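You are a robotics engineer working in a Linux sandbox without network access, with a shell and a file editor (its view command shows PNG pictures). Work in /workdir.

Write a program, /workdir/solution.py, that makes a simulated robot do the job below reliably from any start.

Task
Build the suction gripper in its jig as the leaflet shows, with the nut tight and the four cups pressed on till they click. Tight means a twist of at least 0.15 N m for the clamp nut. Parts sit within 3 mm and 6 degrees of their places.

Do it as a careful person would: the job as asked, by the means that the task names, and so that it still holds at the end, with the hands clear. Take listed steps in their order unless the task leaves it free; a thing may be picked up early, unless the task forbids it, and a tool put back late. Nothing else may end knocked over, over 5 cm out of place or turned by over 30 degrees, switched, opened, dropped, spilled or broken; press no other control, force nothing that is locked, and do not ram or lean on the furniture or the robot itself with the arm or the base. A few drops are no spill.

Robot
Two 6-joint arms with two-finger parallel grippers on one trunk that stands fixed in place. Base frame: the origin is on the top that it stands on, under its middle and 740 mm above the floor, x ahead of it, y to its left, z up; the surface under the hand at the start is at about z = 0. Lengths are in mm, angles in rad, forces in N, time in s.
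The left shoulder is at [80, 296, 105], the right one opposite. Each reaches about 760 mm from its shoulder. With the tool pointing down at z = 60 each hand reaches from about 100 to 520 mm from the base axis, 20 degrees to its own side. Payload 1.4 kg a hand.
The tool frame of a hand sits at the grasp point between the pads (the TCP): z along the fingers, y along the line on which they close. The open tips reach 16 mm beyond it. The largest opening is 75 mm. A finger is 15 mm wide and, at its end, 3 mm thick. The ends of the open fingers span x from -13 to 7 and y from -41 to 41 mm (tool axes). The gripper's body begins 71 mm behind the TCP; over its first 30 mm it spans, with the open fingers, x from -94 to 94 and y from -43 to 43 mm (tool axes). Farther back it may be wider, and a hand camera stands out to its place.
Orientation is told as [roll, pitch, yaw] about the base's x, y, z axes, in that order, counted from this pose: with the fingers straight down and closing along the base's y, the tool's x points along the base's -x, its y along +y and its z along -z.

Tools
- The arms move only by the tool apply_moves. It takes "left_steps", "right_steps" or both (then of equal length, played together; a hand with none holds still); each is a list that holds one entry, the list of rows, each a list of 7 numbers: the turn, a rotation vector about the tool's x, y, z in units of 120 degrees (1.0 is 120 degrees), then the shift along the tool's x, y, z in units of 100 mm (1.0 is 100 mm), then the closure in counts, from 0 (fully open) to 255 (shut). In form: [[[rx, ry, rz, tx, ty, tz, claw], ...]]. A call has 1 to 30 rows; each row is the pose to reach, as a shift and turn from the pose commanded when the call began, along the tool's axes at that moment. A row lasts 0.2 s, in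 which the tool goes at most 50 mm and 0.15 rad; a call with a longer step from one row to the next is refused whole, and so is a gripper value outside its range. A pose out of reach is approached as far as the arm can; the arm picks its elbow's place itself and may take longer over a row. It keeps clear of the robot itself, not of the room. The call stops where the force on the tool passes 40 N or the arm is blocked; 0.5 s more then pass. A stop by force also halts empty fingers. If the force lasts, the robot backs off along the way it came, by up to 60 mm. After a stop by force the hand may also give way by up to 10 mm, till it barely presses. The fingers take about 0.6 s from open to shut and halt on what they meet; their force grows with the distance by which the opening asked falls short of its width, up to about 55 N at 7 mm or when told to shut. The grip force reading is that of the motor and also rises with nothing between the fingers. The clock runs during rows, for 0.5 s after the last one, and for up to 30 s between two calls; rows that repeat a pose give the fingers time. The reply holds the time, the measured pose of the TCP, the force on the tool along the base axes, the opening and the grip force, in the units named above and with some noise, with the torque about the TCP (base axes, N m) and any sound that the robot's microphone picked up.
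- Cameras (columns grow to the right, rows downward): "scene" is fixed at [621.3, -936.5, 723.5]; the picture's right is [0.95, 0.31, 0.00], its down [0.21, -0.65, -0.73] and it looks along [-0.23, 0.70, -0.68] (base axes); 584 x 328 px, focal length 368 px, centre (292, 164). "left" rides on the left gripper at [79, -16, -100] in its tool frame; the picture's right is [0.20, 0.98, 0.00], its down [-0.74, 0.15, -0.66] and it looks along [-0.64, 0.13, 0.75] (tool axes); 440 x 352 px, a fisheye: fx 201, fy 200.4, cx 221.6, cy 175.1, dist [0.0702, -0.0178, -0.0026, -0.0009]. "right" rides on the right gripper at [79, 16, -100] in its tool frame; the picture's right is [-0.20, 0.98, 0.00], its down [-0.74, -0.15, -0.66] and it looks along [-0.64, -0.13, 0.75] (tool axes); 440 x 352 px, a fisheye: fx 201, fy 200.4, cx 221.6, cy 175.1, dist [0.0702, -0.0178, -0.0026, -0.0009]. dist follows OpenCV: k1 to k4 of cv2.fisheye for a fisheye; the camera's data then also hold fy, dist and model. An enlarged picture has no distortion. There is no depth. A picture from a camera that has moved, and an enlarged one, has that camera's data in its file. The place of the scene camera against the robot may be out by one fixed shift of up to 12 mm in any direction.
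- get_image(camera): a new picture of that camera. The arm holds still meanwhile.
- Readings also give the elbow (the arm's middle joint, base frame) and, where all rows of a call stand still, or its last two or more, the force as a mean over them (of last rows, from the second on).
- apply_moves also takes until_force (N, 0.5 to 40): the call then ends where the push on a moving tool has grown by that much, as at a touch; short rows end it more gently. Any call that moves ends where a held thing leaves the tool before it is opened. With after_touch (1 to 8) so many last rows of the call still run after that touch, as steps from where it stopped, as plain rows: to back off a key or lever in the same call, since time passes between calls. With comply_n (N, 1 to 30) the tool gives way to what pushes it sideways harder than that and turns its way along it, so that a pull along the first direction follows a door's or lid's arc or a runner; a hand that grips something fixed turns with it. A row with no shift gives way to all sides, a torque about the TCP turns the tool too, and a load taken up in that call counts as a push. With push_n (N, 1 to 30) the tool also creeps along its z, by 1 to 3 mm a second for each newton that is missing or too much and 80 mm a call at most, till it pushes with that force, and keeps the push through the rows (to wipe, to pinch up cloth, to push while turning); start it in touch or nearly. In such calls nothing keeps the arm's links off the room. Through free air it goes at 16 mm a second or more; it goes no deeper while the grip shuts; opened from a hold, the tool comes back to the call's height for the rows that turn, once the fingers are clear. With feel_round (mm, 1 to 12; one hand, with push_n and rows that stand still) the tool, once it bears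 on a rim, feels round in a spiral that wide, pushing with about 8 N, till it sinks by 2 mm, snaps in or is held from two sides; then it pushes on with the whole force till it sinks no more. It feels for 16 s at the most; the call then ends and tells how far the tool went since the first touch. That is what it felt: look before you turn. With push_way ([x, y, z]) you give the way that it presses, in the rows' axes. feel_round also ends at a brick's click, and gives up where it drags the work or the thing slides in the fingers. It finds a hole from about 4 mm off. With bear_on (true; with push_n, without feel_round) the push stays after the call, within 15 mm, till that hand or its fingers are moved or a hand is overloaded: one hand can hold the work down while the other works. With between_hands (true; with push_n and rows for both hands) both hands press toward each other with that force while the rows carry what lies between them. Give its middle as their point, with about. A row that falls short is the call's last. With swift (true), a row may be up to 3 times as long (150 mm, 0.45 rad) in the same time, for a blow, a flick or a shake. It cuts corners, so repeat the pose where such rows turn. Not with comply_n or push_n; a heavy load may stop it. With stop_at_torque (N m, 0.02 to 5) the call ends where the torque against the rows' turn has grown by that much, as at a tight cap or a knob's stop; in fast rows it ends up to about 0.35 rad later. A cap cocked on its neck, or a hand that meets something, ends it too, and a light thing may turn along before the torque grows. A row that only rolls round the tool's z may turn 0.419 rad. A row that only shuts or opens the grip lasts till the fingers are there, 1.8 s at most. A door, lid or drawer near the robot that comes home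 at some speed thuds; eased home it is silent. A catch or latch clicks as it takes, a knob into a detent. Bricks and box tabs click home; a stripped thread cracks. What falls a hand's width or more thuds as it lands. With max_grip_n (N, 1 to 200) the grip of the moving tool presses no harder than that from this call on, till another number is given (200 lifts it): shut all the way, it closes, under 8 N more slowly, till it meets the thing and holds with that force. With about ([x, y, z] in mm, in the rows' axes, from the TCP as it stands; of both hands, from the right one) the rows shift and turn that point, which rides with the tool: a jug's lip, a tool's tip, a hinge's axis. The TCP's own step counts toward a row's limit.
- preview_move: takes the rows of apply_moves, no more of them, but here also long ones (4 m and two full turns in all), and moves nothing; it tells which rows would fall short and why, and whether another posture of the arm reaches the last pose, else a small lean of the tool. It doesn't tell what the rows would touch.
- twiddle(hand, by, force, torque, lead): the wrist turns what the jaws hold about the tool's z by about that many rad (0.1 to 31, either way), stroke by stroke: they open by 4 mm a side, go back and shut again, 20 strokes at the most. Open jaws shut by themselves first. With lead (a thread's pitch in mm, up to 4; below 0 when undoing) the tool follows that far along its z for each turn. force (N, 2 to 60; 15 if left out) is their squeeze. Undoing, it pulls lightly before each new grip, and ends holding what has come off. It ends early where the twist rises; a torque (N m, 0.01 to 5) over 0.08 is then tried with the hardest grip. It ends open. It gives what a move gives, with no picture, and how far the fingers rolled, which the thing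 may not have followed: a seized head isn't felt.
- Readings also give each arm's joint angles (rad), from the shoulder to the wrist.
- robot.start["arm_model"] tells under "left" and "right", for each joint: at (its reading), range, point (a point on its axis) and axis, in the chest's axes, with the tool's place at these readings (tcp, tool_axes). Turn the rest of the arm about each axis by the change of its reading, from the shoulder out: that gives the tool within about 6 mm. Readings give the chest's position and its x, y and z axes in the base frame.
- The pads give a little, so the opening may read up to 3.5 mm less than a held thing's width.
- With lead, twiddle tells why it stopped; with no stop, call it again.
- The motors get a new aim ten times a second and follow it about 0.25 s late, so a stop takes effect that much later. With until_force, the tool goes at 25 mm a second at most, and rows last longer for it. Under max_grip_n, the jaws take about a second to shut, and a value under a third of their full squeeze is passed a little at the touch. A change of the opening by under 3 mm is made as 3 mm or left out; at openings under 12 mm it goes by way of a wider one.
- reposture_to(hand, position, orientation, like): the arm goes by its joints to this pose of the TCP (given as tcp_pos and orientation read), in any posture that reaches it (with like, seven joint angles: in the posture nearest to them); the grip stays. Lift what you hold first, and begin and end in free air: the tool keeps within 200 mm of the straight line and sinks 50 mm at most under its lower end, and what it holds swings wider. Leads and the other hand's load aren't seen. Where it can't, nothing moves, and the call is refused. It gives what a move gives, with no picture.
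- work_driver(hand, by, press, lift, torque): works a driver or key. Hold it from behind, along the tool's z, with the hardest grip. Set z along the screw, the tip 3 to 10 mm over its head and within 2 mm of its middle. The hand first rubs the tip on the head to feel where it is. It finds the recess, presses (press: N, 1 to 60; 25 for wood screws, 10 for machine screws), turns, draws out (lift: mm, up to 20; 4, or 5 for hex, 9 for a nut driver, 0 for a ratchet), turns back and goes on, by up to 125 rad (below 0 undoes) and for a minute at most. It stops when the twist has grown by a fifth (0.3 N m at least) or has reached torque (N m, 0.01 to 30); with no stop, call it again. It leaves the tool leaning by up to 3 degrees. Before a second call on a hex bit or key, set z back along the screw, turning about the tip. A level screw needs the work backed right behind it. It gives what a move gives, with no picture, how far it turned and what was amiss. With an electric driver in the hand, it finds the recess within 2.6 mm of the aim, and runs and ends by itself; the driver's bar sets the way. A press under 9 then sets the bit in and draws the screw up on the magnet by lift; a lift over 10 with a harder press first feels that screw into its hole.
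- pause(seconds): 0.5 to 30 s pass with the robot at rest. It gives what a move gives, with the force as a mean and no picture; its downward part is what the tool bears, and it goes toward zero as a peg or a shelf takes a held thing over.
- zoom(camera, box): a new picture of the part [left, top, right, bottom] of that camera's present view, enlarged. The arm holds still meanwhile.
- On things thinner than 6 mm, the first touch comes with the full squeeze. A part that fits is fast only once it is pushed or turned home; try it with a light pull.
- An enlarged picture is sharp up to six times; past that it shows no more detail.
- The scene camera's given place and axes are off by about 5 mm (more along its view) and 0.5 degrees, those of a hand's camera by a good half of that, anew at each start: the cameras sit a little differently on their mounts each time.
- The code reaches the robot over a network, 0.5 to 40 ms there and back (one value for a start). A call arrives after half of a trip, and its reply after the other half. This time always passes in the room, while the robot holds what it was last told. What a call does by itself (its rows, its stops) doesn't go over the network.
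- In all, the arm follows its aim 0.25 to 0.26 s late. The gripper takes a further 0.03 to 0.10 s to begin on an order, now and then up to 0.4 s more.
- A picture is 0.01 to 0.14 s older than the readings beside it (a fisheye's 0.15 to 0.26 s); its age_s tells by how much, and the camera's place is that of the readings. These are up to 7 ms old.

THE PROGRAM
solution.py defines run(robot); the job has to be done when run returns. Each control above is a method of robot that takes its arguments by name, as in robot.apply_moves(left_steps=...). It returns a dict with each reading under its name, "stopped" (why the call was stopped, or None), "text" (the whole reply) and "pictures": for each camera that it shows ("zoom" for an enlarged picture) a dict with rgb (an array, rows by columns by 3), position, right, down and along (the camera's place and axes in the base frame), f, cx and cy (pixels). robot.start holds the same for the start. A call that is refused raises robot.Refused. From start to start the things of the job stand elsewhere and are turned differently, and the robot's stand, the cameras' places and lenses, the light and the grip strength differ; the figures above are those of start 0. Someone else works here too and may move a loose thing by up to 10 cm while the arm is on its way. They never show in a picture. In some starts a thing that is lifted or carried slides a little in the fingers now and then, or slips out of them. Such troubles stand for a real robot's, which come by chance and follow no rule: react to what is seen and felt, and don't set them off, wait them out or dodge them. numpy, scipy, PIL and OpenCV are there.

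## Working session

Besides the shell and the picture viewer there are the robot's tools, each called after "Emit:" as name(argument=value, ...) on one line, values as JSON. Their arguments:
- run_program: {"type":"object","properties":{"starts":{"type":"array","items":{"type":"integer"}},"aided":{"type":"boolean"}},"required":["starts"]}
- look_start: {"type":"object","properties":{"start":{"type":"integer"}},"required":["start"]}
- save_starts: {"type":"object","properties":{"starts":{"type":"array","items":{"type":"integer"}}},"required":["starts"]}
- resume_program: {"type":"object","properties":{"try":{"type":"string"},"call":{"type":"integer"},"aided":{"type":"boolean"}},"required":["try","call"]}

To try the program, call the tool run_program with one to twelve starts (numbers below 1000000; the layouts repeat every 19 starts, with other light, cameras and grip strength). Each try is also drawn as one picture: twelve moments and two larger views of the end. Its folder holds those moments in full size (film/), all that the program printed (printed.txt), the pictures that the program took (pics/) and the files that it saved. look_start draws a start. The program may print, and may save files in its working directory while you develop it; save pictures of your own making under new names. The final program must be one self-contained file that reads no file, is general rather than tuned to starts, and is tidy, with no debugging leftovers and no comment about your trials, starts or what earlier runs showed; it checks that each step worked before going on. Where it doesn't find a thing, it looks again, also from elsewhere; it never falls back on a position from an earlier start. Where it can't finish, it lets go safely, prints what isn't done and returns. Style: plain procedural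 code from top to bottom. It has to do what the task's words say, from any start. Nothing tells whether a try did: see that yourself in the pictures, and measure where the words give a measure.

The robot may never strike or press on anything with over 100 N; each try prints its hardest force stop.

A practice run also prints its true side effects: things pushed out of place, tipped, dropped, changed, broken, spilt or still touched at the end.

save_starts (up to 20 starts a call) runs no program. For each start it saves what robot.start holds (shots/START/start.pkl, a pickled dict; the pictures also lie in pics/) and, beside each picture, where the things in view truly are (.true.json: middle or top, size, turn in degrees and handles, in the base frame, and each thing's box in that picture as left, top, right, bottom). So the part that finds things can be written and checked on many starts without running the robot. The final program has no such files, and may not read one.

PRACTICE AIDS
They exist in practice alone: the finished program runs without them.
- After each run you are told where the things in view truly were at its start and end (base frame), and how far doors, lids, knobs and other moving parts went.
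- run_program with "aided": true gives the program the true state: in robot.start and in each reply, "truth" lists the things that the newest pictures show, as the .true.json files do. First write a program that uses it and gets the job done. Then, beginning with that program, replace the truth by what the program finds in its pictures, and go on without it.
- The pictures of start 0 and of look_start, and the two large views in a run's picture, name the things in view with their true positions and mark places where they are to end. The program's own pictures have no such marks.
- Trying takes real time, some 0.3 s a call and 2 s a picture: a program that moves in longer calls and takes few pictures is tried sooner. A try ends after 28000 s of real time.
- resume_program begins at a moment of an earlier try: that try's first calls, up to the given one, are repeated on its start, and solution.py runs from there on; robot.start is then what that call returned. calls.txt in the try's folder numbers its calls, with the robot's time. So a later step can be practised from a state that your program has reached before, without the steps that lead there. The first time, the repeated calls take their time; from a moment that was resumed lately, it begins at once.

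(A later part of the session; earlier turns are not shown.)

```bash
cd /workdir && cat src/30_vision.py src/35_find.py
```

```text
# ------------------------------------------------------------------ vision

def prepared(picture, pose=None):
    """Adds the camera's pose and the picture as lightness and two white-balanced colour planes."""
    told = shift(picture["position"])
    told[:3, :3] = Rotation.from_matrix(np.c_[picture["right"], picture["down"], picture["along"]]).as_matrix()
    rgb = picture["rgb"].astype(np.float32)
    sample = rgb[::4, ::4].reshape(-1, 3)
    sample = sample[(np.ptp(sample, axis=1) < 0.3 * sample.max(1)) & (sample.min(1) > 25) & (sample.max(1) < 250)]
    if len(sample) > 200:
        rgb /= np.median(sample / sample.mean(1, keepdims=True), axis=0).astype(np.float32)
    return dict(picture, told=told, pose=told if pose is None else pose, balanced=rgb, planes=planes_of(rgb),
                size=rgb.shape[1::-1], tints={})


def planes_of(rgb):
    return rgb @ np.array([[0.3, 1, 0.5], [0.55, -1, 0.5], [0.15, 0, -1]], np.float32)


def project(picture, points):
    """Pixels of points given in the camera's own axes."""
    x, y, z = np.moveaxis(np.asarray(points, float), -1, 0)
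    if picture.get("model") == "fisheye":
        r = np.hypot(x, y) + 1e-9
        t = np.minimum(np.arctan2(r, z), 1.4)
        scale = t * np.polyval([*picture["dist"][::-1], 1], t * t) / r
    else:
        scale = 1 / np.maximum(z, 1e-3)
    return np.stack([picture["f"] * scale * x + picture["cx"] - 0.5,
                     picture.get("fy", picture["f"]) * scale * y + picture["cy"] - 0.5], -1)


def pixels(picture, points):
    return project(picture, moved(inv(picture["pose"]), points))


def inside(picture, uv, border=2.0):
    return np.all((uv >= border) & (uv <= np.array(picture["size"]) - 1 - border), axis=-1)


def sampled(image, uv):
    flat = np.ascontiguousarray(uv, np.float32).reshape(-1, uv.shape[-2], 2)
    values = cv2.remap(image, flat, None, cv2.INTER_LINEAR, borderMode=cv2.BORDER_REPLICATE)
    return values.reshape(uv.shape[:-1] + image.shape[2:])


def cast(eye, rays, bodies):
    """Distance to, and shaded colour of, what each ray meets among (shape, pose) bodies."""
    depth, colour = np.full(len(rays), 1e9), np.tile(np.array(TABLE, float), (len(rays), 1))
    for shape, T in bodies:
        origin, local = moved(inv(T), eye), rays @ T[:3, :3]
        for part in shape:
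            towards = part["middle"] - origin
            near = np.flatnonzero((local @ towards) ** 2 > towards @ towards - part["radius"] ** 2)
            if not len(near):
                continue
            slope = local[near] @ part["normals"].T
            t = (part["offsets"] - part["normals"] @ origin) / np.where(np.abs(slope) < 1e-9, 1e-9, slope)
            entries = np.where(slope < -1e-9, t, -1e9)
            enter, leave = entries.max(1), np.where(slope >= -1e-9, t, 1e9).min(1)
            hit = (enter < leave) & (enter > 0) & (enter < depth[near])
            up = part["normals"][entries.argmax(1)[hit]] @ T[2, :3]
            depth[near[hit]] = enter[hit]
            colour[near[hit]] = part["colour"] * (0.62 + 0.38 * np.maximum(up, -0.5))[:, None]
    return depth, colour


def outline(picture, shape, T, others, most=500, faint=False):
    """Visible edge points of a shape: own coordinates, normals in the picture, and the change of colour across.

    With faint, it includes the stretches of the silhouette that have much the colour of what lies behind.
    """
    eye = picture["pose"][:3, 3]
    edges = np.vstack([part["edges"] for part in shape])
    sight = moved(inv(T), eye) - edges[:, :3]
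    front = np.c_[np.sum(sight * edges[:, 6:9], 1), np.sum(sight * edges[:, 9:12], 1)] > 0
    crease = front.all(1) & (np.sum(edges[:, 6:9] * edges[:, 9:12], 1) < 0.6)
    edges = edges[(front[:, 0] != front[:, 1]) | crease]
    edges = edges[inside(picture, pixels(picture, moved(T, edges[:, :3])), 4)]
    edges = edges[np.linspace(0, len(edges) - 1, min(len(edges), 2 * most)).astype(int)]
    points, along = moved(T, edges[:, :3]), edges[:, 3:6] @ T[:3, :3].T
    reach = norm(points - eye)
    across = unit(np.cross(along, points - eye))
    uv = pixels(picture, points)
    tangent = unit(pixels(picture, points + 0.1 * along) - uv)
    normal = np.c_[-tangent[:, 1], tangent[:, 0]]
    px_per_mm = np.sum((pixels(picture, points + 0.1 * across) - uv) * normal, 1) / 0.1
    aside = across / np.where(np.abs(px_per_mm) < 1e-3, 1e-3, px_per_mm)[:, None]
    rays = unit(points - eye + np.array([-2.5, -0.3, 0.3, 2.5])[:, None, None] * aside)
    depth, colour = cast(eye, rays.reshape(-1, 3), [(shape, T), *others])
    depth, colour = depth.reshape(4, -1), planes_of(colour.reshape(4, -1, 3))
    change = colour[2] - colour[1]
    clean = np.maximum(norm(colour[0] - colour[1]), norm(colour[3] - colour[2])) < 0.45 * np.maximum(norm(change), 12)
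    marked = (norm(change) > 12) | (faint & (np.ptp(depth[1:3], axis=0) > 4))
    keep = clean & marked & (depth[1:3].max(0) > reach - 0.3 - norm(aside))
    return edges[keep, :3] - edges[keep, 12:] * [0, 0, 1], normal[keep], change[keep]


def responses(picture, uv, normal, change, reach):
    """How strongly the picture shows the expected change at each half pixel along the normals.

    With no change given, any counts, lightness most: that is exact on shiny things, whose rims lose their colour.
    """
    steps = np.arange(-reach - 2, reach + 2.1, 0.5)
    line = uv[:, None] + steps[:, None] * normal[:, None]
    tangent = np.c_[-normal[:, 1], normal[:, 0]][:, None]
    profile = sum(sampled(picture["planes"], line + k * tangent) for k in (-1.2, 0, 1.2)) / 3
    slope = ndimage.gaussian_filter1d(profile, 1.8, axis=1, order=1) * 2
    if change is None:
        response = norm(slope * [1, 0.35, 0.35])
    else:
        coloured = norm(change[:, 1:]) > 25
        response = np.einsum("nsc,nc->ns", slope, unit(change * np.where(coloured[:, None], [0.05, 1, 1], [1, 0, 0])))
        response[~coloured] -= 0.5 * norm(slope[~coloured][..., 1:])
    response[~inside(picture, line, 1)] = 0
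    return steps[4:-4], response[:, 4:-4]


def matches(picture, uv, normal, change, reach):
    """Offset along each normal to the likeliest edge, and its strength."""
    steps, response = responses(picture, uv, normal, change, reach)
    peak = (response[:, 1:-1] > response[:, :-2]) & (response[:, 1:-1] >= response[:, 2:])
    merit = np.where(peak, np.minimum(response[:, 1:-1], 25) * np.exp(-(steps[1:-1] / reach) ** 2), 0)
    best, rows = merit.argmax(1) + 1, np.arange(len(uv))
    a, b, c = response[rows, best - 1], response[rows, best], response[rows, best + 1]
    return steps[best] + 0.25 * np.clip((a - c) / np.minimum(a - 2 * b + c, -1e-6), -1, 1), np.where(merit.max(1) > 0, b, 0)


def fit_pose(pictures, shape, T0, spread, others=(), reaches=(8, 4, 2.5), frame=None, start=np.zeros(6), most=500, finish=()):
    """Moves a shape until its edges lie on those in the pictures.

    spread says how far it may be from T0, in mm and rad along the axes of frame (its own, if none is given).
    Returns the pose, the share of its edges that were found, their number, and the pose's covariance.
    """
    frame = T0 if frame is None else frame
    x, rest = np.array(start, float), inv(frame) @ T0
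    prior, nudges = np.diag(1 / np.square(spread)), np.diag([0.01] * 3 + [1e-4] * 3)
    share, count, stiffness = 0.0, 0, prior
    for stage, reach in enumerate([*reaches, *finish]):
        T, found = frame @ motion(x) @ rest, []
        for picture in pictures:
            points, normal, change = outline(picture, shape, T, others, most, stage >= len(reaches))
            if len(points):
                uv = pixels(picture, moved(T, points))
                offset, strength = matches(picture, uv, normal, change if stage < len(reaches) else None, reach)
                found.append((picture, points, normal, np.sum(uv * normal, 1) + offset, strength))
        if not found:
            return T, 0.0, 0, inv(prior)
        strength = np.concatenate([f[4] for f in found])
        trust = np.clip((strength - 1) / 3, 0, 1)

        def misses(v):
            P = frame @ motion(v) @ rest
            return np.concatenate([np.sum(pixels(f[0], moved(P, f[1])) * f[2], 1) - f[3] for f in found])

        for scale in np.geomspace(0.6 * reach, max(0.15 * reach, 0.5), 4):
            miss = misses(x)
            J = np.array([(misses(x + nudge) - miss) / nudge.sum() for nudge in nudges])
            weight = trust / (1 + (miss / scale) ** 2) ** 2 / (2 * scale) ** 2
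            stiffness = (J * weight) @ J.T + prior
            x = x - np.linalg.solve(stiffness, (J * weight) @ miss + prior @ x)
        good = (np.abs(misses(x)) < 0.48 * reach) & (strength > 1.8)
        share, count = good.mean(), int(good.sum())
    return frame @ motion(x) @ rest, share, count, inv(stiffness)


def fit_coil(picture, T0, spread, others, frame):
    """Moves a spring until its wire lies on the bright ridges of a picture; returns its pose and how well it fits."""
    eye, middle = picture["pose"][:3, 3], moved(T0, [0, 0, 12])
    blur = max(0.5 * scale_at(picture, middle), 0.5)
    light = np.log(picture["planes"][..., 0] + 4)
    ridges = np.tanh((cv2.GaussianBlur(light, (0, 0), blur) - cv2.GaussianBlur(light, (0, 0), 3 * blur)) / 0.08)
    mask, gleam = open_view(picture, others), 0.7 * unit(unit(eye - middle) + [0, 0, 1])
    sizes = np.r_[spread, 2]
    x = S["dice"].uniform(-1.6, 1.6, (3000, 7)) * sizes
    for narrow in (0.8, 0.5, 0.3, 0.15):
        own = COIL @ (inv(frame) @ T0 @ turn(2, x[:, 6]))[:, :3, :3].transpose(0, 2, 1) + (inv(frame) @ T0)[:3, 3]
        own = own @ Rotation.from_rotvec(x[:, 3:6]).as_matrix().transpose(0, 2, 1) + x[:, None, :3]
        wire = moved(frame, own) + gleam
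        uv, gaps = pixels(picture, wire), pixels(picture, wire - 2.75 * T0[:3, 2])
        seen = sampled(mask, uv) * sampled(mask, gaps)
        merit = ((sampled(ridges, uv) - sampled(ridges, gaps)) * seen).sum(1) / np.maximum(seen.sum(1), 60)
        order = np.argsort(0.004 * np.square(x / sizes)[:, :6].sum(1) - merit)
        best, share = x[order[0]], 1.8 * merit[order[0]]
        x = np.repeat(x[order[:25]], 24, 0)
        x[1:] += narrow * S["dice"].normal(size=x[1:].shape) * np.minimum(sizes, [1, 1, 1, 0.06, 0.06, 0.06, 0.5])
    return frame @ motion(best[:6]) @ inv(frame) @ T0 @ turn(2, best[6]), share


def narrowing(picture, kind, T, reach):
    """How far to seek a thing's edges (pixels) in each round of a fit, beginning with reach (mm)."""
    scale = scale_at(picture, moved(T, KINDS[kind]["middle"]))
    last = max(2.5, KINDS[kind].get("rough", 0.55) * scale)
    first = max(1.2 * last, reach * scale)
    return np.geomspace(first, last, 3 + int(np.log2(first / last)))


def fit_kind(picture, kind, T0, spread, others, reach, frame):
    """Fits a thing whose edges lie within reach (mm) of where they are at T0; returns its pose and how well it fits."""
    if kind == "spring":
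        return fit_coil(picture, T0, spread, others, frame)
    return fit_pose([picture], KINDS[kind]["shape"], T0, spread, others, narrowing(picture, kind, T0, reach), frame)[:2]


# ----------------------------------------------------------- finding things

HUES = {"red": (-14, 11, 0.5), "orange": (13, 33, 0.5), "brass": (35, 58, 0.42), "green": (61, 170, 0.3), "blue": (195, 230, 0.5)}
ENOUGH = {"light": 0.25, "dark": 0.35, "busy": 0.25}  # how much a thing has to stand out; 0.5 for a colour


def tint_of(rgb, tint):
    """How much each pixel has of a colour, of lightness or of darkness."""
    hue, saturation, value = cv2.split(cv2.cvtColor(rgb.astype(np.float32), cv2.COLOR_RGB2HSV))
    if tint in HUES:
        low, high, least = HUES[tint]
        off = np.abs(wrap(hue - (low + high) / 2, 360)) - (high - low) / 2
        return np.clip(0.5 - off / 4, 0, 1) * np.clip((saturation - least) * 8 + 0.5, 0, 1) * (value > 12)
    return np.log(value + 4) * (-1 if tint == "dark" else 1)


def tint_map(picture, tint, px_per_mm):
    """A picture's map of one tint; "busy" is fine detail, such as print or a spring's wire."""
    blur = 2 ** np.clip(np.round(np.log2(0.6 * px_per_mm) * 2) / 2, -0.5, 2) if tint == "busy" else 0.7
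    if (tint, blur) not in picture["tints"]:
        if tint == "busy":
            light = np.log(picture["planes"][..., 0] + 4)
            detail = np.abs(cv2.GaussianBlur(light, (0, 0), blur) - cv2.GaussianBlur(light, (0, 0), 2.5 * blur))
            values = np.clip(cv2.GaussianBlur(detail, (0, 0), 1.5 * blur) / 0.05, 0, 1)
        else:
            values = tint_of(cv2.GaussianBlur(picture["balanced"], (0, 0), blur), tint)
        picture["tints"][tint, blur] = values.astype(np.float32)
    return picture["tints"][tint, blur]


def open_view(picture, bodies):
    """1 where none of the bodies covers the picture."""
    mask = np.ones(picture["size"][::-1], np.uint8)
    for shape, T in bodies:
        for part in shape:
            corners = moved(inv(picture["pose"]) @ T, part["corners"])
            ahead, behind = corners[corners[:, 2] > 10], corners[corners[:, 2] <= 10]
            a, b = np.repeat(ahead, len(behind), 0), np.tile(behind, (len(ahead), 1))
            corners = np.vstack([ahead, a + (b - a) * (10 - a[:, 2:]) / (b[:, 2:] - a[:, 2:])])
            if len(corners):
                cv2.fillConvexPoly(mask, cv2.convexHull(np.clip(project(picture, corners), -3e4, 3e4).astype(np.int32)), 0)
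    return cv2.copyMakeBorder(mask[1:-1, 1:-1], 1, 1, 1, 1, cv2.BORDER_CONSTANT).astype(np.float32)


def rays_through(picture, uv):
    local = np.concatenate([(uv + 0.5 - [picture["cx"], picture["cy"]]) / picture["f"], np.ones_like(uv[..., :1])], -1)
    return unit(local @ picture["pose"][:3, :3].T)


def at_height(picture, uv, z):
    eye, ray = picture["pose"][:3, 3], rays_through(picture, uv)
    return eye + ray * (z - eye[2]) / ray[..., 2:]


def scale_at(picture, point):
    return picture["f"] / max(moved(inv(picture["pose"]), point)[2], 20)


def blobs(picture, mask, kind, centre, reach, height):
    """Spots at a height over the table where a blob of the kind's tint and size shows, the clearest first."""
    size, tint = KINDS[kind]["size"], KINDS[kind]["tint"]
    step = np.clip(size / 5, 2.5, 6)
    line = np.arange(-reach - 2 * size, reach + 2 * size, step)
    grid = np.stack([*np.meshgrid(centre[0] + line, centre[1] + line), np.full((len(line),) * 2, height)], -1)
    uv = pixels(picture, grid)
    seen = sampled(mask, uv)
    values = sampled(tint_map(picture, tint, scale_at(picture, [*centre[:2], 0])), uv) * seen
    (inner, cover), (outer, wide) = [[cv2.GaussianBlur(m, (0, 0), k * size / step) for m in (values, seen)] for k in (0.45, 1.4)]
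    merit = np.where((cover > 0.3) & (norm(grid[..., :2] - centre[:2]) < reach), inner / (cover + 1e-6) - outer / (wide + 1e-6), 0)
    peaks = (merit == ndimage.maximum_filter(merit, int(1.5 * size / step) | 1)) & (merit > 0.03)
    return grid[peaks][np.argsort(-merit[peaks])]


def slide(picture, mask, kind, T, reach):
    """Slides a thing's silhouette over its map; returns how well it stands out at best, and the pose there."""
    shape, tint = KINDS[kind]["shape"], KINDS[kind]["tint"]
    middle = moved(T, KINDS[kind]["middle"])
    scale = scale_at(picture, middle)
    corners = pixels(picture, moved(T, np.vstack([part["corners"] for part in shape])))
    low, high = corners.min(0), corners.max(0)
    cell = (high - low).max() / 36
    rim, spare = 4, int(np.clip(reach * scale / cell, 2, 40))
    uv = np.stack(np.meshgrid(*[np.arange(a - (rim + spare) * cell, b + (rim + spare) * cell, cell) for a, b in zip(low, high)]), -1)
    rays = rays_through(picture, uv[spare:-spare, spare:-spare])
    depth, colour = cast(picture["pose"][:3, 3], rays.reshape(-1, 3), [(shape, T)])
    body = (depth < 1e8).reshape(rays.shape[:2]).astype(np.uint8)
    around = cv2.dilate(body, np.ones((2 * rim - 1,) * 2, np.uint8)) - body
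    if tint != "busy":
        shown = tint_of(colour.reshape(rays.shape), tint)
        body = body * (shown > shown[0, 0] + 0.3)
    seen = sampled(mask, uv)
    values = sampled(tint_map(picture, tint, scale), uv) * seen
    (inner, cover), (outer, wide) = [[cv2.matchTemplate(m, np.float32(w / max(w.sum(), 1)), cv2.TM_CCORR) for m in (values, seen)]
                                     for w in (body, around)]
    merit = np.where((cover > 0.45) & (wide > 0.3), (inner / (cover + 1e-6) - outer / (wide + 1e-6)) * np.minimum(cover + 0.3, 1), -1)
    row, column = np.unravel_index(merit.argmax(), merit.shape)
    there = at_height(picture, pixels(picture, middle) + (np.array([column, row]) - spare) * cell, middle[2])
    return merit.max(), shift(there - middle) @ T


def find(picture, kind, centre, reach, hiding, rests=(np.eye(4),), most=1, sureness=2.0):
    """The things of a kind within reach of a spot, as (merit, pose), the surest first.

    hiding are the bodies that may cover them; sureness is how well the table's height is known (mm).
    """
    about, mask, found = KINDS[kind], open_view(picture, hiding), []
    height = np.mean([moved(rest, about["middle"])[2] for rest in rests])
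    for blob in blobs(picture, mask, kind, np.asarray(centre, float), reach, height)[:3 * most + 3]:
        trials = []
        for rest in rests:
            folds = about["folds"] if lean_of(rest) < 0.1 else 1
            for yaw in np.arange(0, 2 * np.pi / folds - 0.01, np.pi / 12) if folds else [0]:
                T = turn(2, yaw) @ rest
                T = shift(*(blob - moved(T, about["middle"]))[:2]) @ T
                trials.append(slide(picture, mask, kind, T, 0.8 * about["size"] + 2))
        trials.sort(key=lambda trial: -trial[0])
        fits = []
        for standing, T in trials[:2]:
            if standing > ENOUGH.get(about["tint"], 0.5) and standing > 0.85 * trials[0][0]:
                T, share = settle_on_table(picture, kind, T, hiding, 0.08 * about["size"] + 2, sureness)
                fits.append((share, standing, T))
        if fits:
            share, standing, T = max(fits, key=lambda fit: fit[0])
            if all(norm(T[:2, 3] - other[:2, 3]) > about["size"] for _, _, other in found):
                found.append((share, standing, T))
    return sorted(found, key=lambda f: -f[0])


def settle_on_table(picture, kind, T, hiding, reach, sureness, thorough=False):
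    """Fits a thing that rests on a level surface and lies within reach (mm) of T."""
    spread = [2 * reach, 2 * reach, sureness, sureness / 800, sureness / 800, 0.3 if KINDS[kind]["folds"] or lean_of(T) > 0.1 else 1e-4]
    starts = [T, T @ turn(2, np.pi)] if kind == "ejector" else [T]  # its dark body alone doesn't tell which way round it is
    best = T, 0.0
    for x, y in ((0, 0), (1, 0), (-1, 0), (0, 1), (0, -1)):
        for P in shift(x * reach, y * reach) @ np.array(starts):
            best = max(best, fit_kind(picture, kind, P, spread, hiding, reach, shift(moved(P, KINDS[kind]["middle"]))), key=lambda fit: fit[1])
        if best[1] > 0.75 or not thorough:
            break
    return best
```

```bash
cd /workdir && cat src/40_arm.py
```

```text
# ---------------------------------------------------- where the hands truly are
# The readings are off by a turn in each joint, the sag of the shoulder, and the seats of the arm and the gripper.

SAG = 1.8e-5  # rad for each mm of reach
DOUBT = np.r_[[0.06] * 6, 0.5, 20, 20, 6, 0.008, 0.008, 0.02, [8] * 3, [0.01] * 3]
SHOULDER = np.array([0, 1, 0, 0, 0, 0])


def note(reply):
    """Takes in the readings and sounds of a reply."""
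    for hand, side in zip(HANDS, (-1, 1)):
        read = np.eye(4)
        read[:3, :3] = Rotation.from_euler("xyz", reply[hand + "_orientation"]).as_matrix()
        read = shift(reply[hand + "_tcp_pos"]) @ read @ DOWN
        q = (np.delete(reply[hand + "_joint angles"], 2) - [0, 0, 0, 0, np.pi / 2, 0]) * [side, 1, 1, 1, side, side]
        rough, weight = forward(hand, q), np.array([20] * 3 + [3000] * 3)
        miss = np.r_[read[:3, 3] - rough[:3, 3], vector(read @ inv(rough))[3:]] * weight
        J = jacobian(hand, q) * weight[:, None]
        S[hand].update(q=q + np.linalg.solve(J.T @ J + 1e6 * np.eye(6), J.T @ miss), gap=reply[hand + "_finger_gap"],
                       force=np.array(reply[hand + "_wrist_force"]), torque=np.array(reply[hand + "_ft_torque"]))
    S["heard"] += " ".join(line for line in reply["text"].splitlines() if not re.match(r"(left|right)(_| joints)|chest |t:", line))
    S["t"] = reply["t"]  # dev
    return reply


def reach_of(q):
    """How far out the wrist is; the shoulder's load grows with it."""
    return LINKS[1][2] * np.sin(q[..., 1:2]) + LINKS[2][2] * np.sin(q[..., 1:2] + q[..., 2:3] - 0.24)


def true_frames(hand, q=None):
    arm = S[hand]
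    q = (arm["q"] if q is None else q) + arm["offsets"]
    frames = [arm["stand"] @ F for F in link_frames(hand, q + arm["sag"] * reach_of(q))]
    return frames[:5] + [frames[5] @ arm["mount"]]


def tool_at(hand, q=None):
    """The true pose of the tool, now or at other angles."""
    return true_frames(hand, q)[5]


def angles_for(hand, T):
    arm = S[hand]
    q = inverse(hand, inv(arm["stand"]) @ T @ inv(arm["mount"]))
    return q - arm["sag"] * reach_of(q) - arm["offsets"]


def adopt(hand, errors):
    arm = S[hand]
    arm.update(errors=errors, offsets=errors[:6], sag=SAG * (1 + errors[6]) * SHOULDER,
               stand=shift(arm["base"]) @ motion(errors[7:13]) @ shift(-arm["base"]),
               mount=arm["told lens"] @ motion(errors[13:]) @ inv(arm["lens"]))


def learn_errors(hand):
    """Fits an arm's errors to its sightings of the jig, and to the heights at which it saw parts stand."""
    arm = S[hand]
    q, seen, weights = (np.array([s[key] for s in arm["sightings"]]) for key in ("q", "seen", "weight"))
    levels = np.reshape(arm["levels"], (-1, 9))

    def misses(errors):
        adopt(hand, errors)
        off = inv(S["jig"]["pose"]) @ tool_at(hand, q) @ arm["lens"] @ seen
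        off = np.c_[off[:, :3, 3], Rotation.from_matrix(off[:, :3, :3]).as_rotvec()]
        up = (tool_at(hand, levels[:, :6]) @ arm["lens"])[:, 2]
        heights = np.sum(up[:, :3] * levels[:, 6:], 1) + up[:, 3]
        return np.r_[np.einsum("nij,ni->nj", weights, off).ravel(), heights / 0.8, errors / DOUBT]

    adopt(hand, least_squares(misses, arm["errors"], x_scale=DOUBT, loss="soft_l1", f_scale=2, max_nfev=25).x)
    S["rms"] = misses(arm["errors"])[:-19].std()  # dev


# ------------------------------------------------------------ keeping clear

FOOT_ZONE = [drum(38, 0, 170), hull(-44, 44, -116, 116, -50, 62, 38), hull(-50, 50, -81, 81, 0, 82, 49)]
MAST_ZONE = [drum(58, -50, 53), drum(25, 0, 100), drum(26, 0, 900, MAST)]
FOREARM = np.array([(0, 0, z, 38) for z in range(-245, 1, 49)] + [(60, 0, -245, 46), (55, 0, -205, 42)], float)


def arm_hulls(hand, q=None):
    F = true_frames(hand, q)
    foot = S[hand]["stand"] @ shift(*S[hand]["base"][:2])
    return [drum(48, 0, 150, foot), hull(-40, 40, -105, 105, 0, 4, frame=foot), drum(42, -264, 45, F[1]),
            hull(-40, 105, -42, 42, -285, -165, frame=F[2]), drum(38, -245, 40, F[2]), drum(50, -74, 45, F[3]),
            drum(40, -200, -100, F[5] @ shift(-44)), hull(-94, 10, -70, 70, -101, -42, frame=F[5]),
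            hull(-45, 7, -55, 55, -42, 16, frame=F[5]), hull(0, 95, -30, 30, -135, -85, frame=F[5])]


def gripper_balls(hand, gap):
    """The gripper as balls (x, y, z, radius) in the tool's axes; those of the fingers are mere points."""
    cuts, balls = np.array(FINGER_CUTS[::-1]), []
    for z in (16, 13.5, 8, 1, -6, -13, -22, -32, -42):
        back, front, recess, thick = (np.interp(z, cuts[:, 0], cuts[:, k]) for k in range(1, 5))
        balls += [(x, side * (gap / 2 + y), z, 0) for x in np.linspace(back, front, 2 + int((front - back) / 14))
                  for y in (recess, thick) for side in (1, -1)]
    for x in np.linspace(-83, -1, 5):
        balls += [(x, y, -55, 14) for y in np.linspace(-1, 1, 5) * (gap / 2 + 19)]
        balls += [(x, y, -82, 20) for y in (-27, 0, 27)]
    camera = S[hand]["lens"][:3, 3]
    balls += [(*(camera + (camera - [-10, 0, -135]) * -k / 5), 13) for k in range(1, 5)]
    return np.array(balls + [(*(camera + [4, 0, -5]), 18), (-44, 0, -125, 40), (-44, 0, -175, 46), (-44, 0, -235, 52)])


def load_balls(kind, grip):
    """A held part as balls in the tool's axes."""
    balls = []
    for T, half, rounding in KINDS[kind]["hulls"]:
        radius = min(half)
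        lines = [np.linspace(radius - h, h - radius, 1 + int(np.ceil(2 * (h - radius) / max(radius, 8)))) for h in half]
        balls += [(*centre, radius) for centre in moved(grip @ T, np.stack(np.meshgrid(*lines), -1).reshape(-1, 3))]
    return np.array(balls)


def thing_hulls(but=()):
    things = [thing for thing in S["things"] if thing["state"] != "held" and not any(thing is b for b in but)]
    return [(thing["pose"] @ T, half, rounding) for thing in things for T, half, rounding in KINDS[thing["kind"]]["hulls"]]


def other_of(hand):
    return HANDS[1 - HANDS.index(hand)]


def obstacles(hand, but=()):
    """The hulls of all that a hand has to keep clear of on its way."""
    other = arm_hulls(other_of(hand))
    return thing_hulls(but) + other[:2] + [(T, half + 15, r + 15) for T, half, r in other[2:]] + arm_hulls(hand)[:2]


def surroundings(hand, but=()):
    """The hulls round a hand at work, the robot's own zone apart; the other arm is taken as parked out of the way."""
    return thing_hulls([*but, *things("mast")]) + [drum(62, 120, 460, shift(*S[other_of(hand)]["base"][:2]))]


def distances(points, one_hull):
    T, half, rounding = one_hull
    d = np.abs((points - T[:3, 3]) @ T[:3, :3]) - half + [rounding, rounding, 0]
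    flat = np.hypot(np.maximum(d[..., 0], 0), np.maximum(d[..., 1], 0)) + np.minimum(np.maximum(d[..., 0], d[..., 1]), 0) - rounding
    return np.hypot(np.maximum(flat, 0), np.maximum(d[..., 2], 0)) + np.minimum(np.maximum(flat, d[..., 2]), 0)


def clearance(tools, balls, hulls, most=30.0):
    """For each tool pose, how far its balls stay from the hulls (up to most), and from the table."""
    points = balls[:, :3] @ tools[:, :3, :3].transpose(0, 2, 1) + tools[:, None, :3, 3]
    middle = np.array([-10, 0, -70])
    middles, extent = tools[:, :3, :3] @ middle + tools[:, :3, 3], (norm(balls[:, :3] - middle) + balls[:, 3]).max()
    lowest, room = (points[..., 2] - balls[:, 3]).min(1), np.full(len(tools), most)
    for one in hulls:
        top = one[0][2, 3] + np.abs(one[0][2, :3]) @ one[1]
        near = np.flatnonzero((distances(middles, one) < extent + room) & (lowest < top + room))
        room[near] = np.minimum(room[near], (distances(points[near], one) - balls[:, 3]).min(1, initial=most))
    return room, lowest


def own_room(hand, q, gap):
    """For each set of angles, how far the arm stays outside the zone that the robot keeps free round its own body."""
    F, balls = link_frames(hand, q), gripper_balls(hand, gap)
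    balls[balls[:, 0] > 25, 3] -= 7  # the robot allows for less of the camera
    feet = [(shift(*S[side]["base"][:2]) @ T, half, rounding) for side in HANDS for T, half, rounding in FOOT_ZONE]
    return np.minimum.reduce([clearance(F[5], balls, feet + MAST_ZONE)[0], clearance(F[2], FOREARM, MAST_ZONE)[0] - 8,
                              clearance(inv(F[1]) @ F[5], balls, [drum(60, -264, 45)])[0]])


def balls_now(hand, gap=None):
    arm = S[hand]
    balls = gripper_balls(hand, max(arm["gap"], gap or 0))
    return np.vstack([balls, load_balls(arm["load"]["kind"], arm["grip"])]) if arm["load"] else balls


def spaced(hand, corners, mm, rad):
    """Joint angles along straight legs between corners, with steps of the tool no longer than given."""
    path = [corners[0]]
    for a, b in zip(corners, corners[1:]):
        T = forward(hand, np.linspace(a, b, 5))
        cosine = (np.einsum("nij,nij->n", T[1:, :3, :3], T[:-1, :3, :3]) - 1) / 2
        steps = 4 * max(norm(np.diff(T[:, :3, 3], axis=0)).max() / mm, np.arccos(np.clip(cosine, -1, 1)).max() / rad)
        path += list(np.linspace(a, b, 1 + int(np.ceil(max(steps, np.abs(b - a).max() / (1.2 * rad), 1))))[1:])


def way_to(hand, goal, gap=None):
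    """Corners of a way through the joints' angles that rises over the small things and keeps clear of the rest."""
    start, balls, hulls = S[hand]["q"], balls_now(hand, gap), obstacles(hand)
    others = hulls[:-2]

    def is_clear(corners):
        path = spaced(hand, corners, 12, 0.08)
        tools = tool_at(hand, path)
        room, lowest = clearance(tools, balls, hulls)
        gone = np.r_[0, np.cumsum(norm(np.diff(tools[:, :3, 3], axis=0)))]
        aside = [norm(tools[:, :2, 3] - tools[end, :2, 3]) for end in (0, -1)]
        wanted = np.minimum.reduce([room[0] - 2 + 0.1 * gone, room[-1] - 2 + 0.1 * (gone[-1] - gone), np.full(len(path), 22)])
        height = np.minimum.reduce([lowest[0] - 4 + 0.5 * aside[0], lowest[-1] - 4 + 0.5 * aside[1], np.full(len(path), 92)])
        if (room < wanted).any() or (lowest < height).any():
            return False
        own = np.minimum(own_room(hand, path, max(S[hand]["gap"], gap or 0)), clearance(true_frames(hand, path)[2], FOREARM, others)[0])
        return own.min() >= min(own[0] - 1, own[-1] - 1, 3)

    def lifted(q, lift, fold):
        return np.clip(q + np.array([0, -lift - fold, fold, 0, 0, 0]), Q_LOW, Q_HIGH)

    ways = [[start, goal]]
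    for lift, fold in itertools.product((0.08, 0.16, 0.3, 0.5), (0, 0.3, 0.7)):
        a, b = lifted(start, lift, fold), lifted(goal, lift, fold)
        ways += [[start, a, goal], [start, b, goal], [start, a, b, goal]]
    ways.sort(key=lambda way: np.abs(np.diff(way, axis=0) * [1, 1.5, 1.2, 0.6, 0.5, 0.5]).max(1).sum() + 0.05 * len(way))
    for _ in range(150):
        lift, fold = S["dice"].uniform(0.05, 0.5, 2), S["dice"].uniform(-0.2, 0.8, 2)
        middle = np.clip((start + goal) / 2 + S["dice"].normal([0, -0.6, 0.2, 0, 0, 0], [0.4, 0.3, 0.4, 0.3, 0.3, 0.6]), Q_LOW, Q_HIGH)
        ways.append([start, lifted(start, lift[0], fold[0]), middle, lifted(goal, lift[1], fold[1]), goal])
    return next((way for way in ways if is_clear(np.array(way))), None)


# ------------------------------------------------------------------- moving

STIFFNESS = np.array([80, 80, 80, 10, 10, 10]) * 1000  # N mm for each rad
FRICTION = np.array([[9, 0, 14, 20, 17, 14], [9, 0, 20, 23, 17, 14]]) / 1000


def lag(q, way):
    """How far friction holds each joint behind its order, going forward (1) or back (-1)."""
    load = np.maximum(reach_of(q), 180) * SHOULDER / 1e6
    return way * np.where(way > 0, FRICTION[0] + 65 * load, FRICTION[1] + 90 * load)


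def claw_for(gap):
    return int(np.clip(round(255 * (1 - gap / 75)), 0, 255))


def reset_aim(hand):
    """Orders the arm to where it is, so that its commanded pose is known again."""
    arm = S[hand]
    T = forward(hand, arm["q"])
    angles = Rotation.from_matrix((T @ DOWN)[:3, :3]).as_euler("xyz")
    arm["aim"] = arm["q"]
    with contextlib.suppress(S["robot"].Refused):  # an arm that has stopped short of its own body is ordered there already
        note(S["robot"].reposture_to(hand=hand, position=T[:3, 3].tolist(), orientation=angles.tolist()))


def send(hand, orders, gap=None, **options):
    """Plays joint orders as rows; gap is the opening asked. Returns False where a call was cut short."""
    arm = S[hand]
    if gap is not None:
        arm["claw"] = claw_for(gap)
    orders = spaced(hand, [arm["aim"], *np.clip(orders, Q_LOW - 0.03, Q_HIGH + 0.03)], 46, 0.14)[1:]
    for rows in np.array_split(orders, -(-len(orders) // 30)):
        steps = [vector(step) for step in inv(forward(hand, arm["aim"])) @ forward(hand, rows)]
        steps = [[*(v[3:] / np.radians(120)), *(v[:3] / 100), arm["claw"]] for v in steps]
        before = len(S["heard"])
        reply = note(S["robot"].apply_moves(**{hand + "_steps": [steps]}, **options))
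        arm["aim"] = rows[-1]
        data("send", hand, rows, arm["q"], arm["force"], arm["gap"])  # dev
        if re.sub(r"stops so far: \d+(, the hardest at \d+ N)?", "", S["heard"][before:]).strip(): log("HEARD", S["heard"][before:])  # dev
        if "commanded pose is now the measured one" in S["heard"][before:]:
            arm["aim"] = arm["q"]
            return False
        if reply["stopped"] or re.search("short|out of reach", S["heard"][before:]) or np.abs(arm["q"] - arm["aim"]).max() > 0.07:
            log("RESYNC", reply["stopped"], (arm["q"] - arm["aim"]) * 1000)  # dev
            reset_aim(hand)
            return False
    return True


def follow(hand, path, gap=None, lead=0.0, **options):
    """Moves along a path of joint angles, leading each joint by its friction, and comes to rest at the end."""
    led = path[1:] + lag(path[1:], np.tanh(np.diff(path, axis=0) * max(len(path) - 1, 1) / 0.004))
    done = send(hand, np.array([*led, led[-1], path[-1]]) + lead, gap, **options)
    if not options and np.abs(S[hand]["q"] - path[-1]).max() > 0.022:
        note(S["robot"].pause(seconds=0.6))  # a stretched arm may still be on its way
    return done


def travel(hand, goal, gap=None):
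    """Goes to joint angles by a clear way. Returns whether it got there."""
    way = way_to(hand, goal, gap)
    if way is None: log("no way", hand, S[hand]["q"], goal)  # dev
    return way is not None and follow(hand, spaced(hand, way, 38, 0.115), gap)


def glide(hand, T, gap=None, step=15.0):
    """Goes to a tool pose in a straight line, as nearly as the joints allow."""
    now = tool_at(hand)
    way = vector(inv(now) @ T)
    count = int(np.ceil(max(norm(way[:3]) / step, norm(way[3:]) / 0.08, 1)))
    path = angles_for(hand, np.array([between(now, T, k / count) for k in range(1, count + 1)]))
    path = np.clip(path[~np.isnan(path).any(1)], Q_LOW - 0.02, Q_HIGH + 0.02)
    return len(path) > 0 and follow(hand, np.vstack([S[hand]["q"], path]), gap)


def lowered(hand, q, depth):
    """The angles at which the shoulder alone has lowered the tool by depth."""
    return q - depth * SHOULDER / jacobian(hand, q)[2, 1]


def sink(hand, depth):
    """Lowers the tool by the shoulder alone, so that no other joint slips."""
    q = S[hand]["q"]
    path = np.linspace(q, lowered(hand, q, depth), 2 + int(abs(depth) / 3))[1:]
    led = path + lag(path, SHOULDER * np.sign(depth))
    return send(hand, [*led, led[-1], path[-1]])


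def bearing(hand, point, force, twist=0.0):
    """How far the orders have to lead the joints for a point of the tool to press with a force and twist (N mm)."""
    J = jacobian(hand, S[hand]["q"])
    torque = np.cross(tool_at(hand)[:3, :3] @ point, force) + [0, 0, twist]
    return np.r_[force, torque] @ J / STIFFNESS


def wiggle(hand, point, push, side, twist=0.0):
    """Presses a point of the tool down while a side force goes round, which shakes a part down a chamfer."""
    q, angles = S[hand]["q"], np.arange(16) * np.pi / 4
    down = q + lag(q, SHOULDER) + bearing(hand, point, [0, 0, -push])
    rows = [down + bearing(hand, point, [side * np.cos(a), side * np.sin(a), 0], twist * np.sin(1.5 * a)) for a in angles]
    return send(hand, [down, *rows, down, down])


def miss_of(hand, T, points):
    """How far points of the tool will be from their places at T, once it has sunk to that height."""
    drop = tool_at(hand)[2, 3] - T[2, 3]
    then = tool_at(hand, lowered(hand, S[hand]["q"], drop))
    return max(norm(moved(then, points) - moved(T, points)).max(), 25 * norm(vector(inv(then) @ T)[3:]))


def settle(hand, T, height, tolerance, points, rounds=5):
    """Brings the tool to where it has only to sink by height to be at T. Returns how far it will miss.

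    It makes the same short descent again and again and corrects its aim each time.
    All joints turn in that descent, so none sticks, and it ends nearly alike each time.
    """
    arm, goal = S[hand], angles_for(hand, T)
    if np.isnan(goal).any():
        return np.inf
    goal, run = lowered(hand, goal, -height), np.array([0.016, 0.03, 0.016, 0, 0, 0.025])
    J = jacobian(hand, goal)[:2]
    run[3:5] = np.clip(np.linalg.lstsq(J[:, 3:5], -J @ run, rcond=None)[0], -0.05, 0.05)
    trace = []  # dev
    for attempt in range(rounds):
        end = goal + arm["bias"]
        back, ramp = end - run + lag(end, -np.sign(run)), np.linspace(end - run, end, 6) + lag(end, np.sign(run))
        send(hand, [(arm["q"] + 2 * back) / 3, back, *ramp, ramp[-1], end])
        arm["bias"] = np.clip(arm["bias"] + (goal - arm["q"]) * max(0.8 - 0.2 * attempt, 0.45), -0.02, 0.02)
        trace.append(round(float(miss_of(hand, T, points)), 1))  # dev
        if miss_of(hand, T, points) < tolerance * (1 + 0.15 * attempt):
            break
    log("   settle", trace, arm["bias"] * 1000)  # dev
    return miss_of(hand, T, points)


def backing(tools):
    """The way in which a tool leaves a part, for each mm of height: straight up, or along its fingers if it is tipped backward."""
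    return np.where(tools[..., 2, :1] > 0.05, tools[..., :3, 2] / tools[..., 2, 2:3], [0, 0, 1])


def backed(tools, height):
    poses = tools.copy()
    poses[..., :3, 3] += height * backing(tools)
    return poses


def above(hand, T, height, gap):
    """A tool pose this much over T; where the arm can't be there, it is tipped or shifted a little."""
    outward, poses = turn(2, np.arctan2(*(T[:2, 3] - S[hand]["base"][:2])[::-1])), []
    for tip, out in ((0, 0), (0.1, 0), (0, -10), (0, 10), (0.2, 0), (0, -25), (0, 25), (0.3, 0), (0, -45), (0, 45), (0.2, 30), (0.45, 0)):
        P = shift(out * outward[:3, 0]) @ backed(T, height)
        P[:3, :3] = (outward @ turn(1, -tip) @ inv(outward) @ T)[:3, :3]
        poses.append(P)
    q = angles_for(hand, np.array(poses))
    able = in_range(q) * (1 + (own_room(hand, np.nan_to_num(q), gap) > 0))
    return poses[able.argmax()]
```

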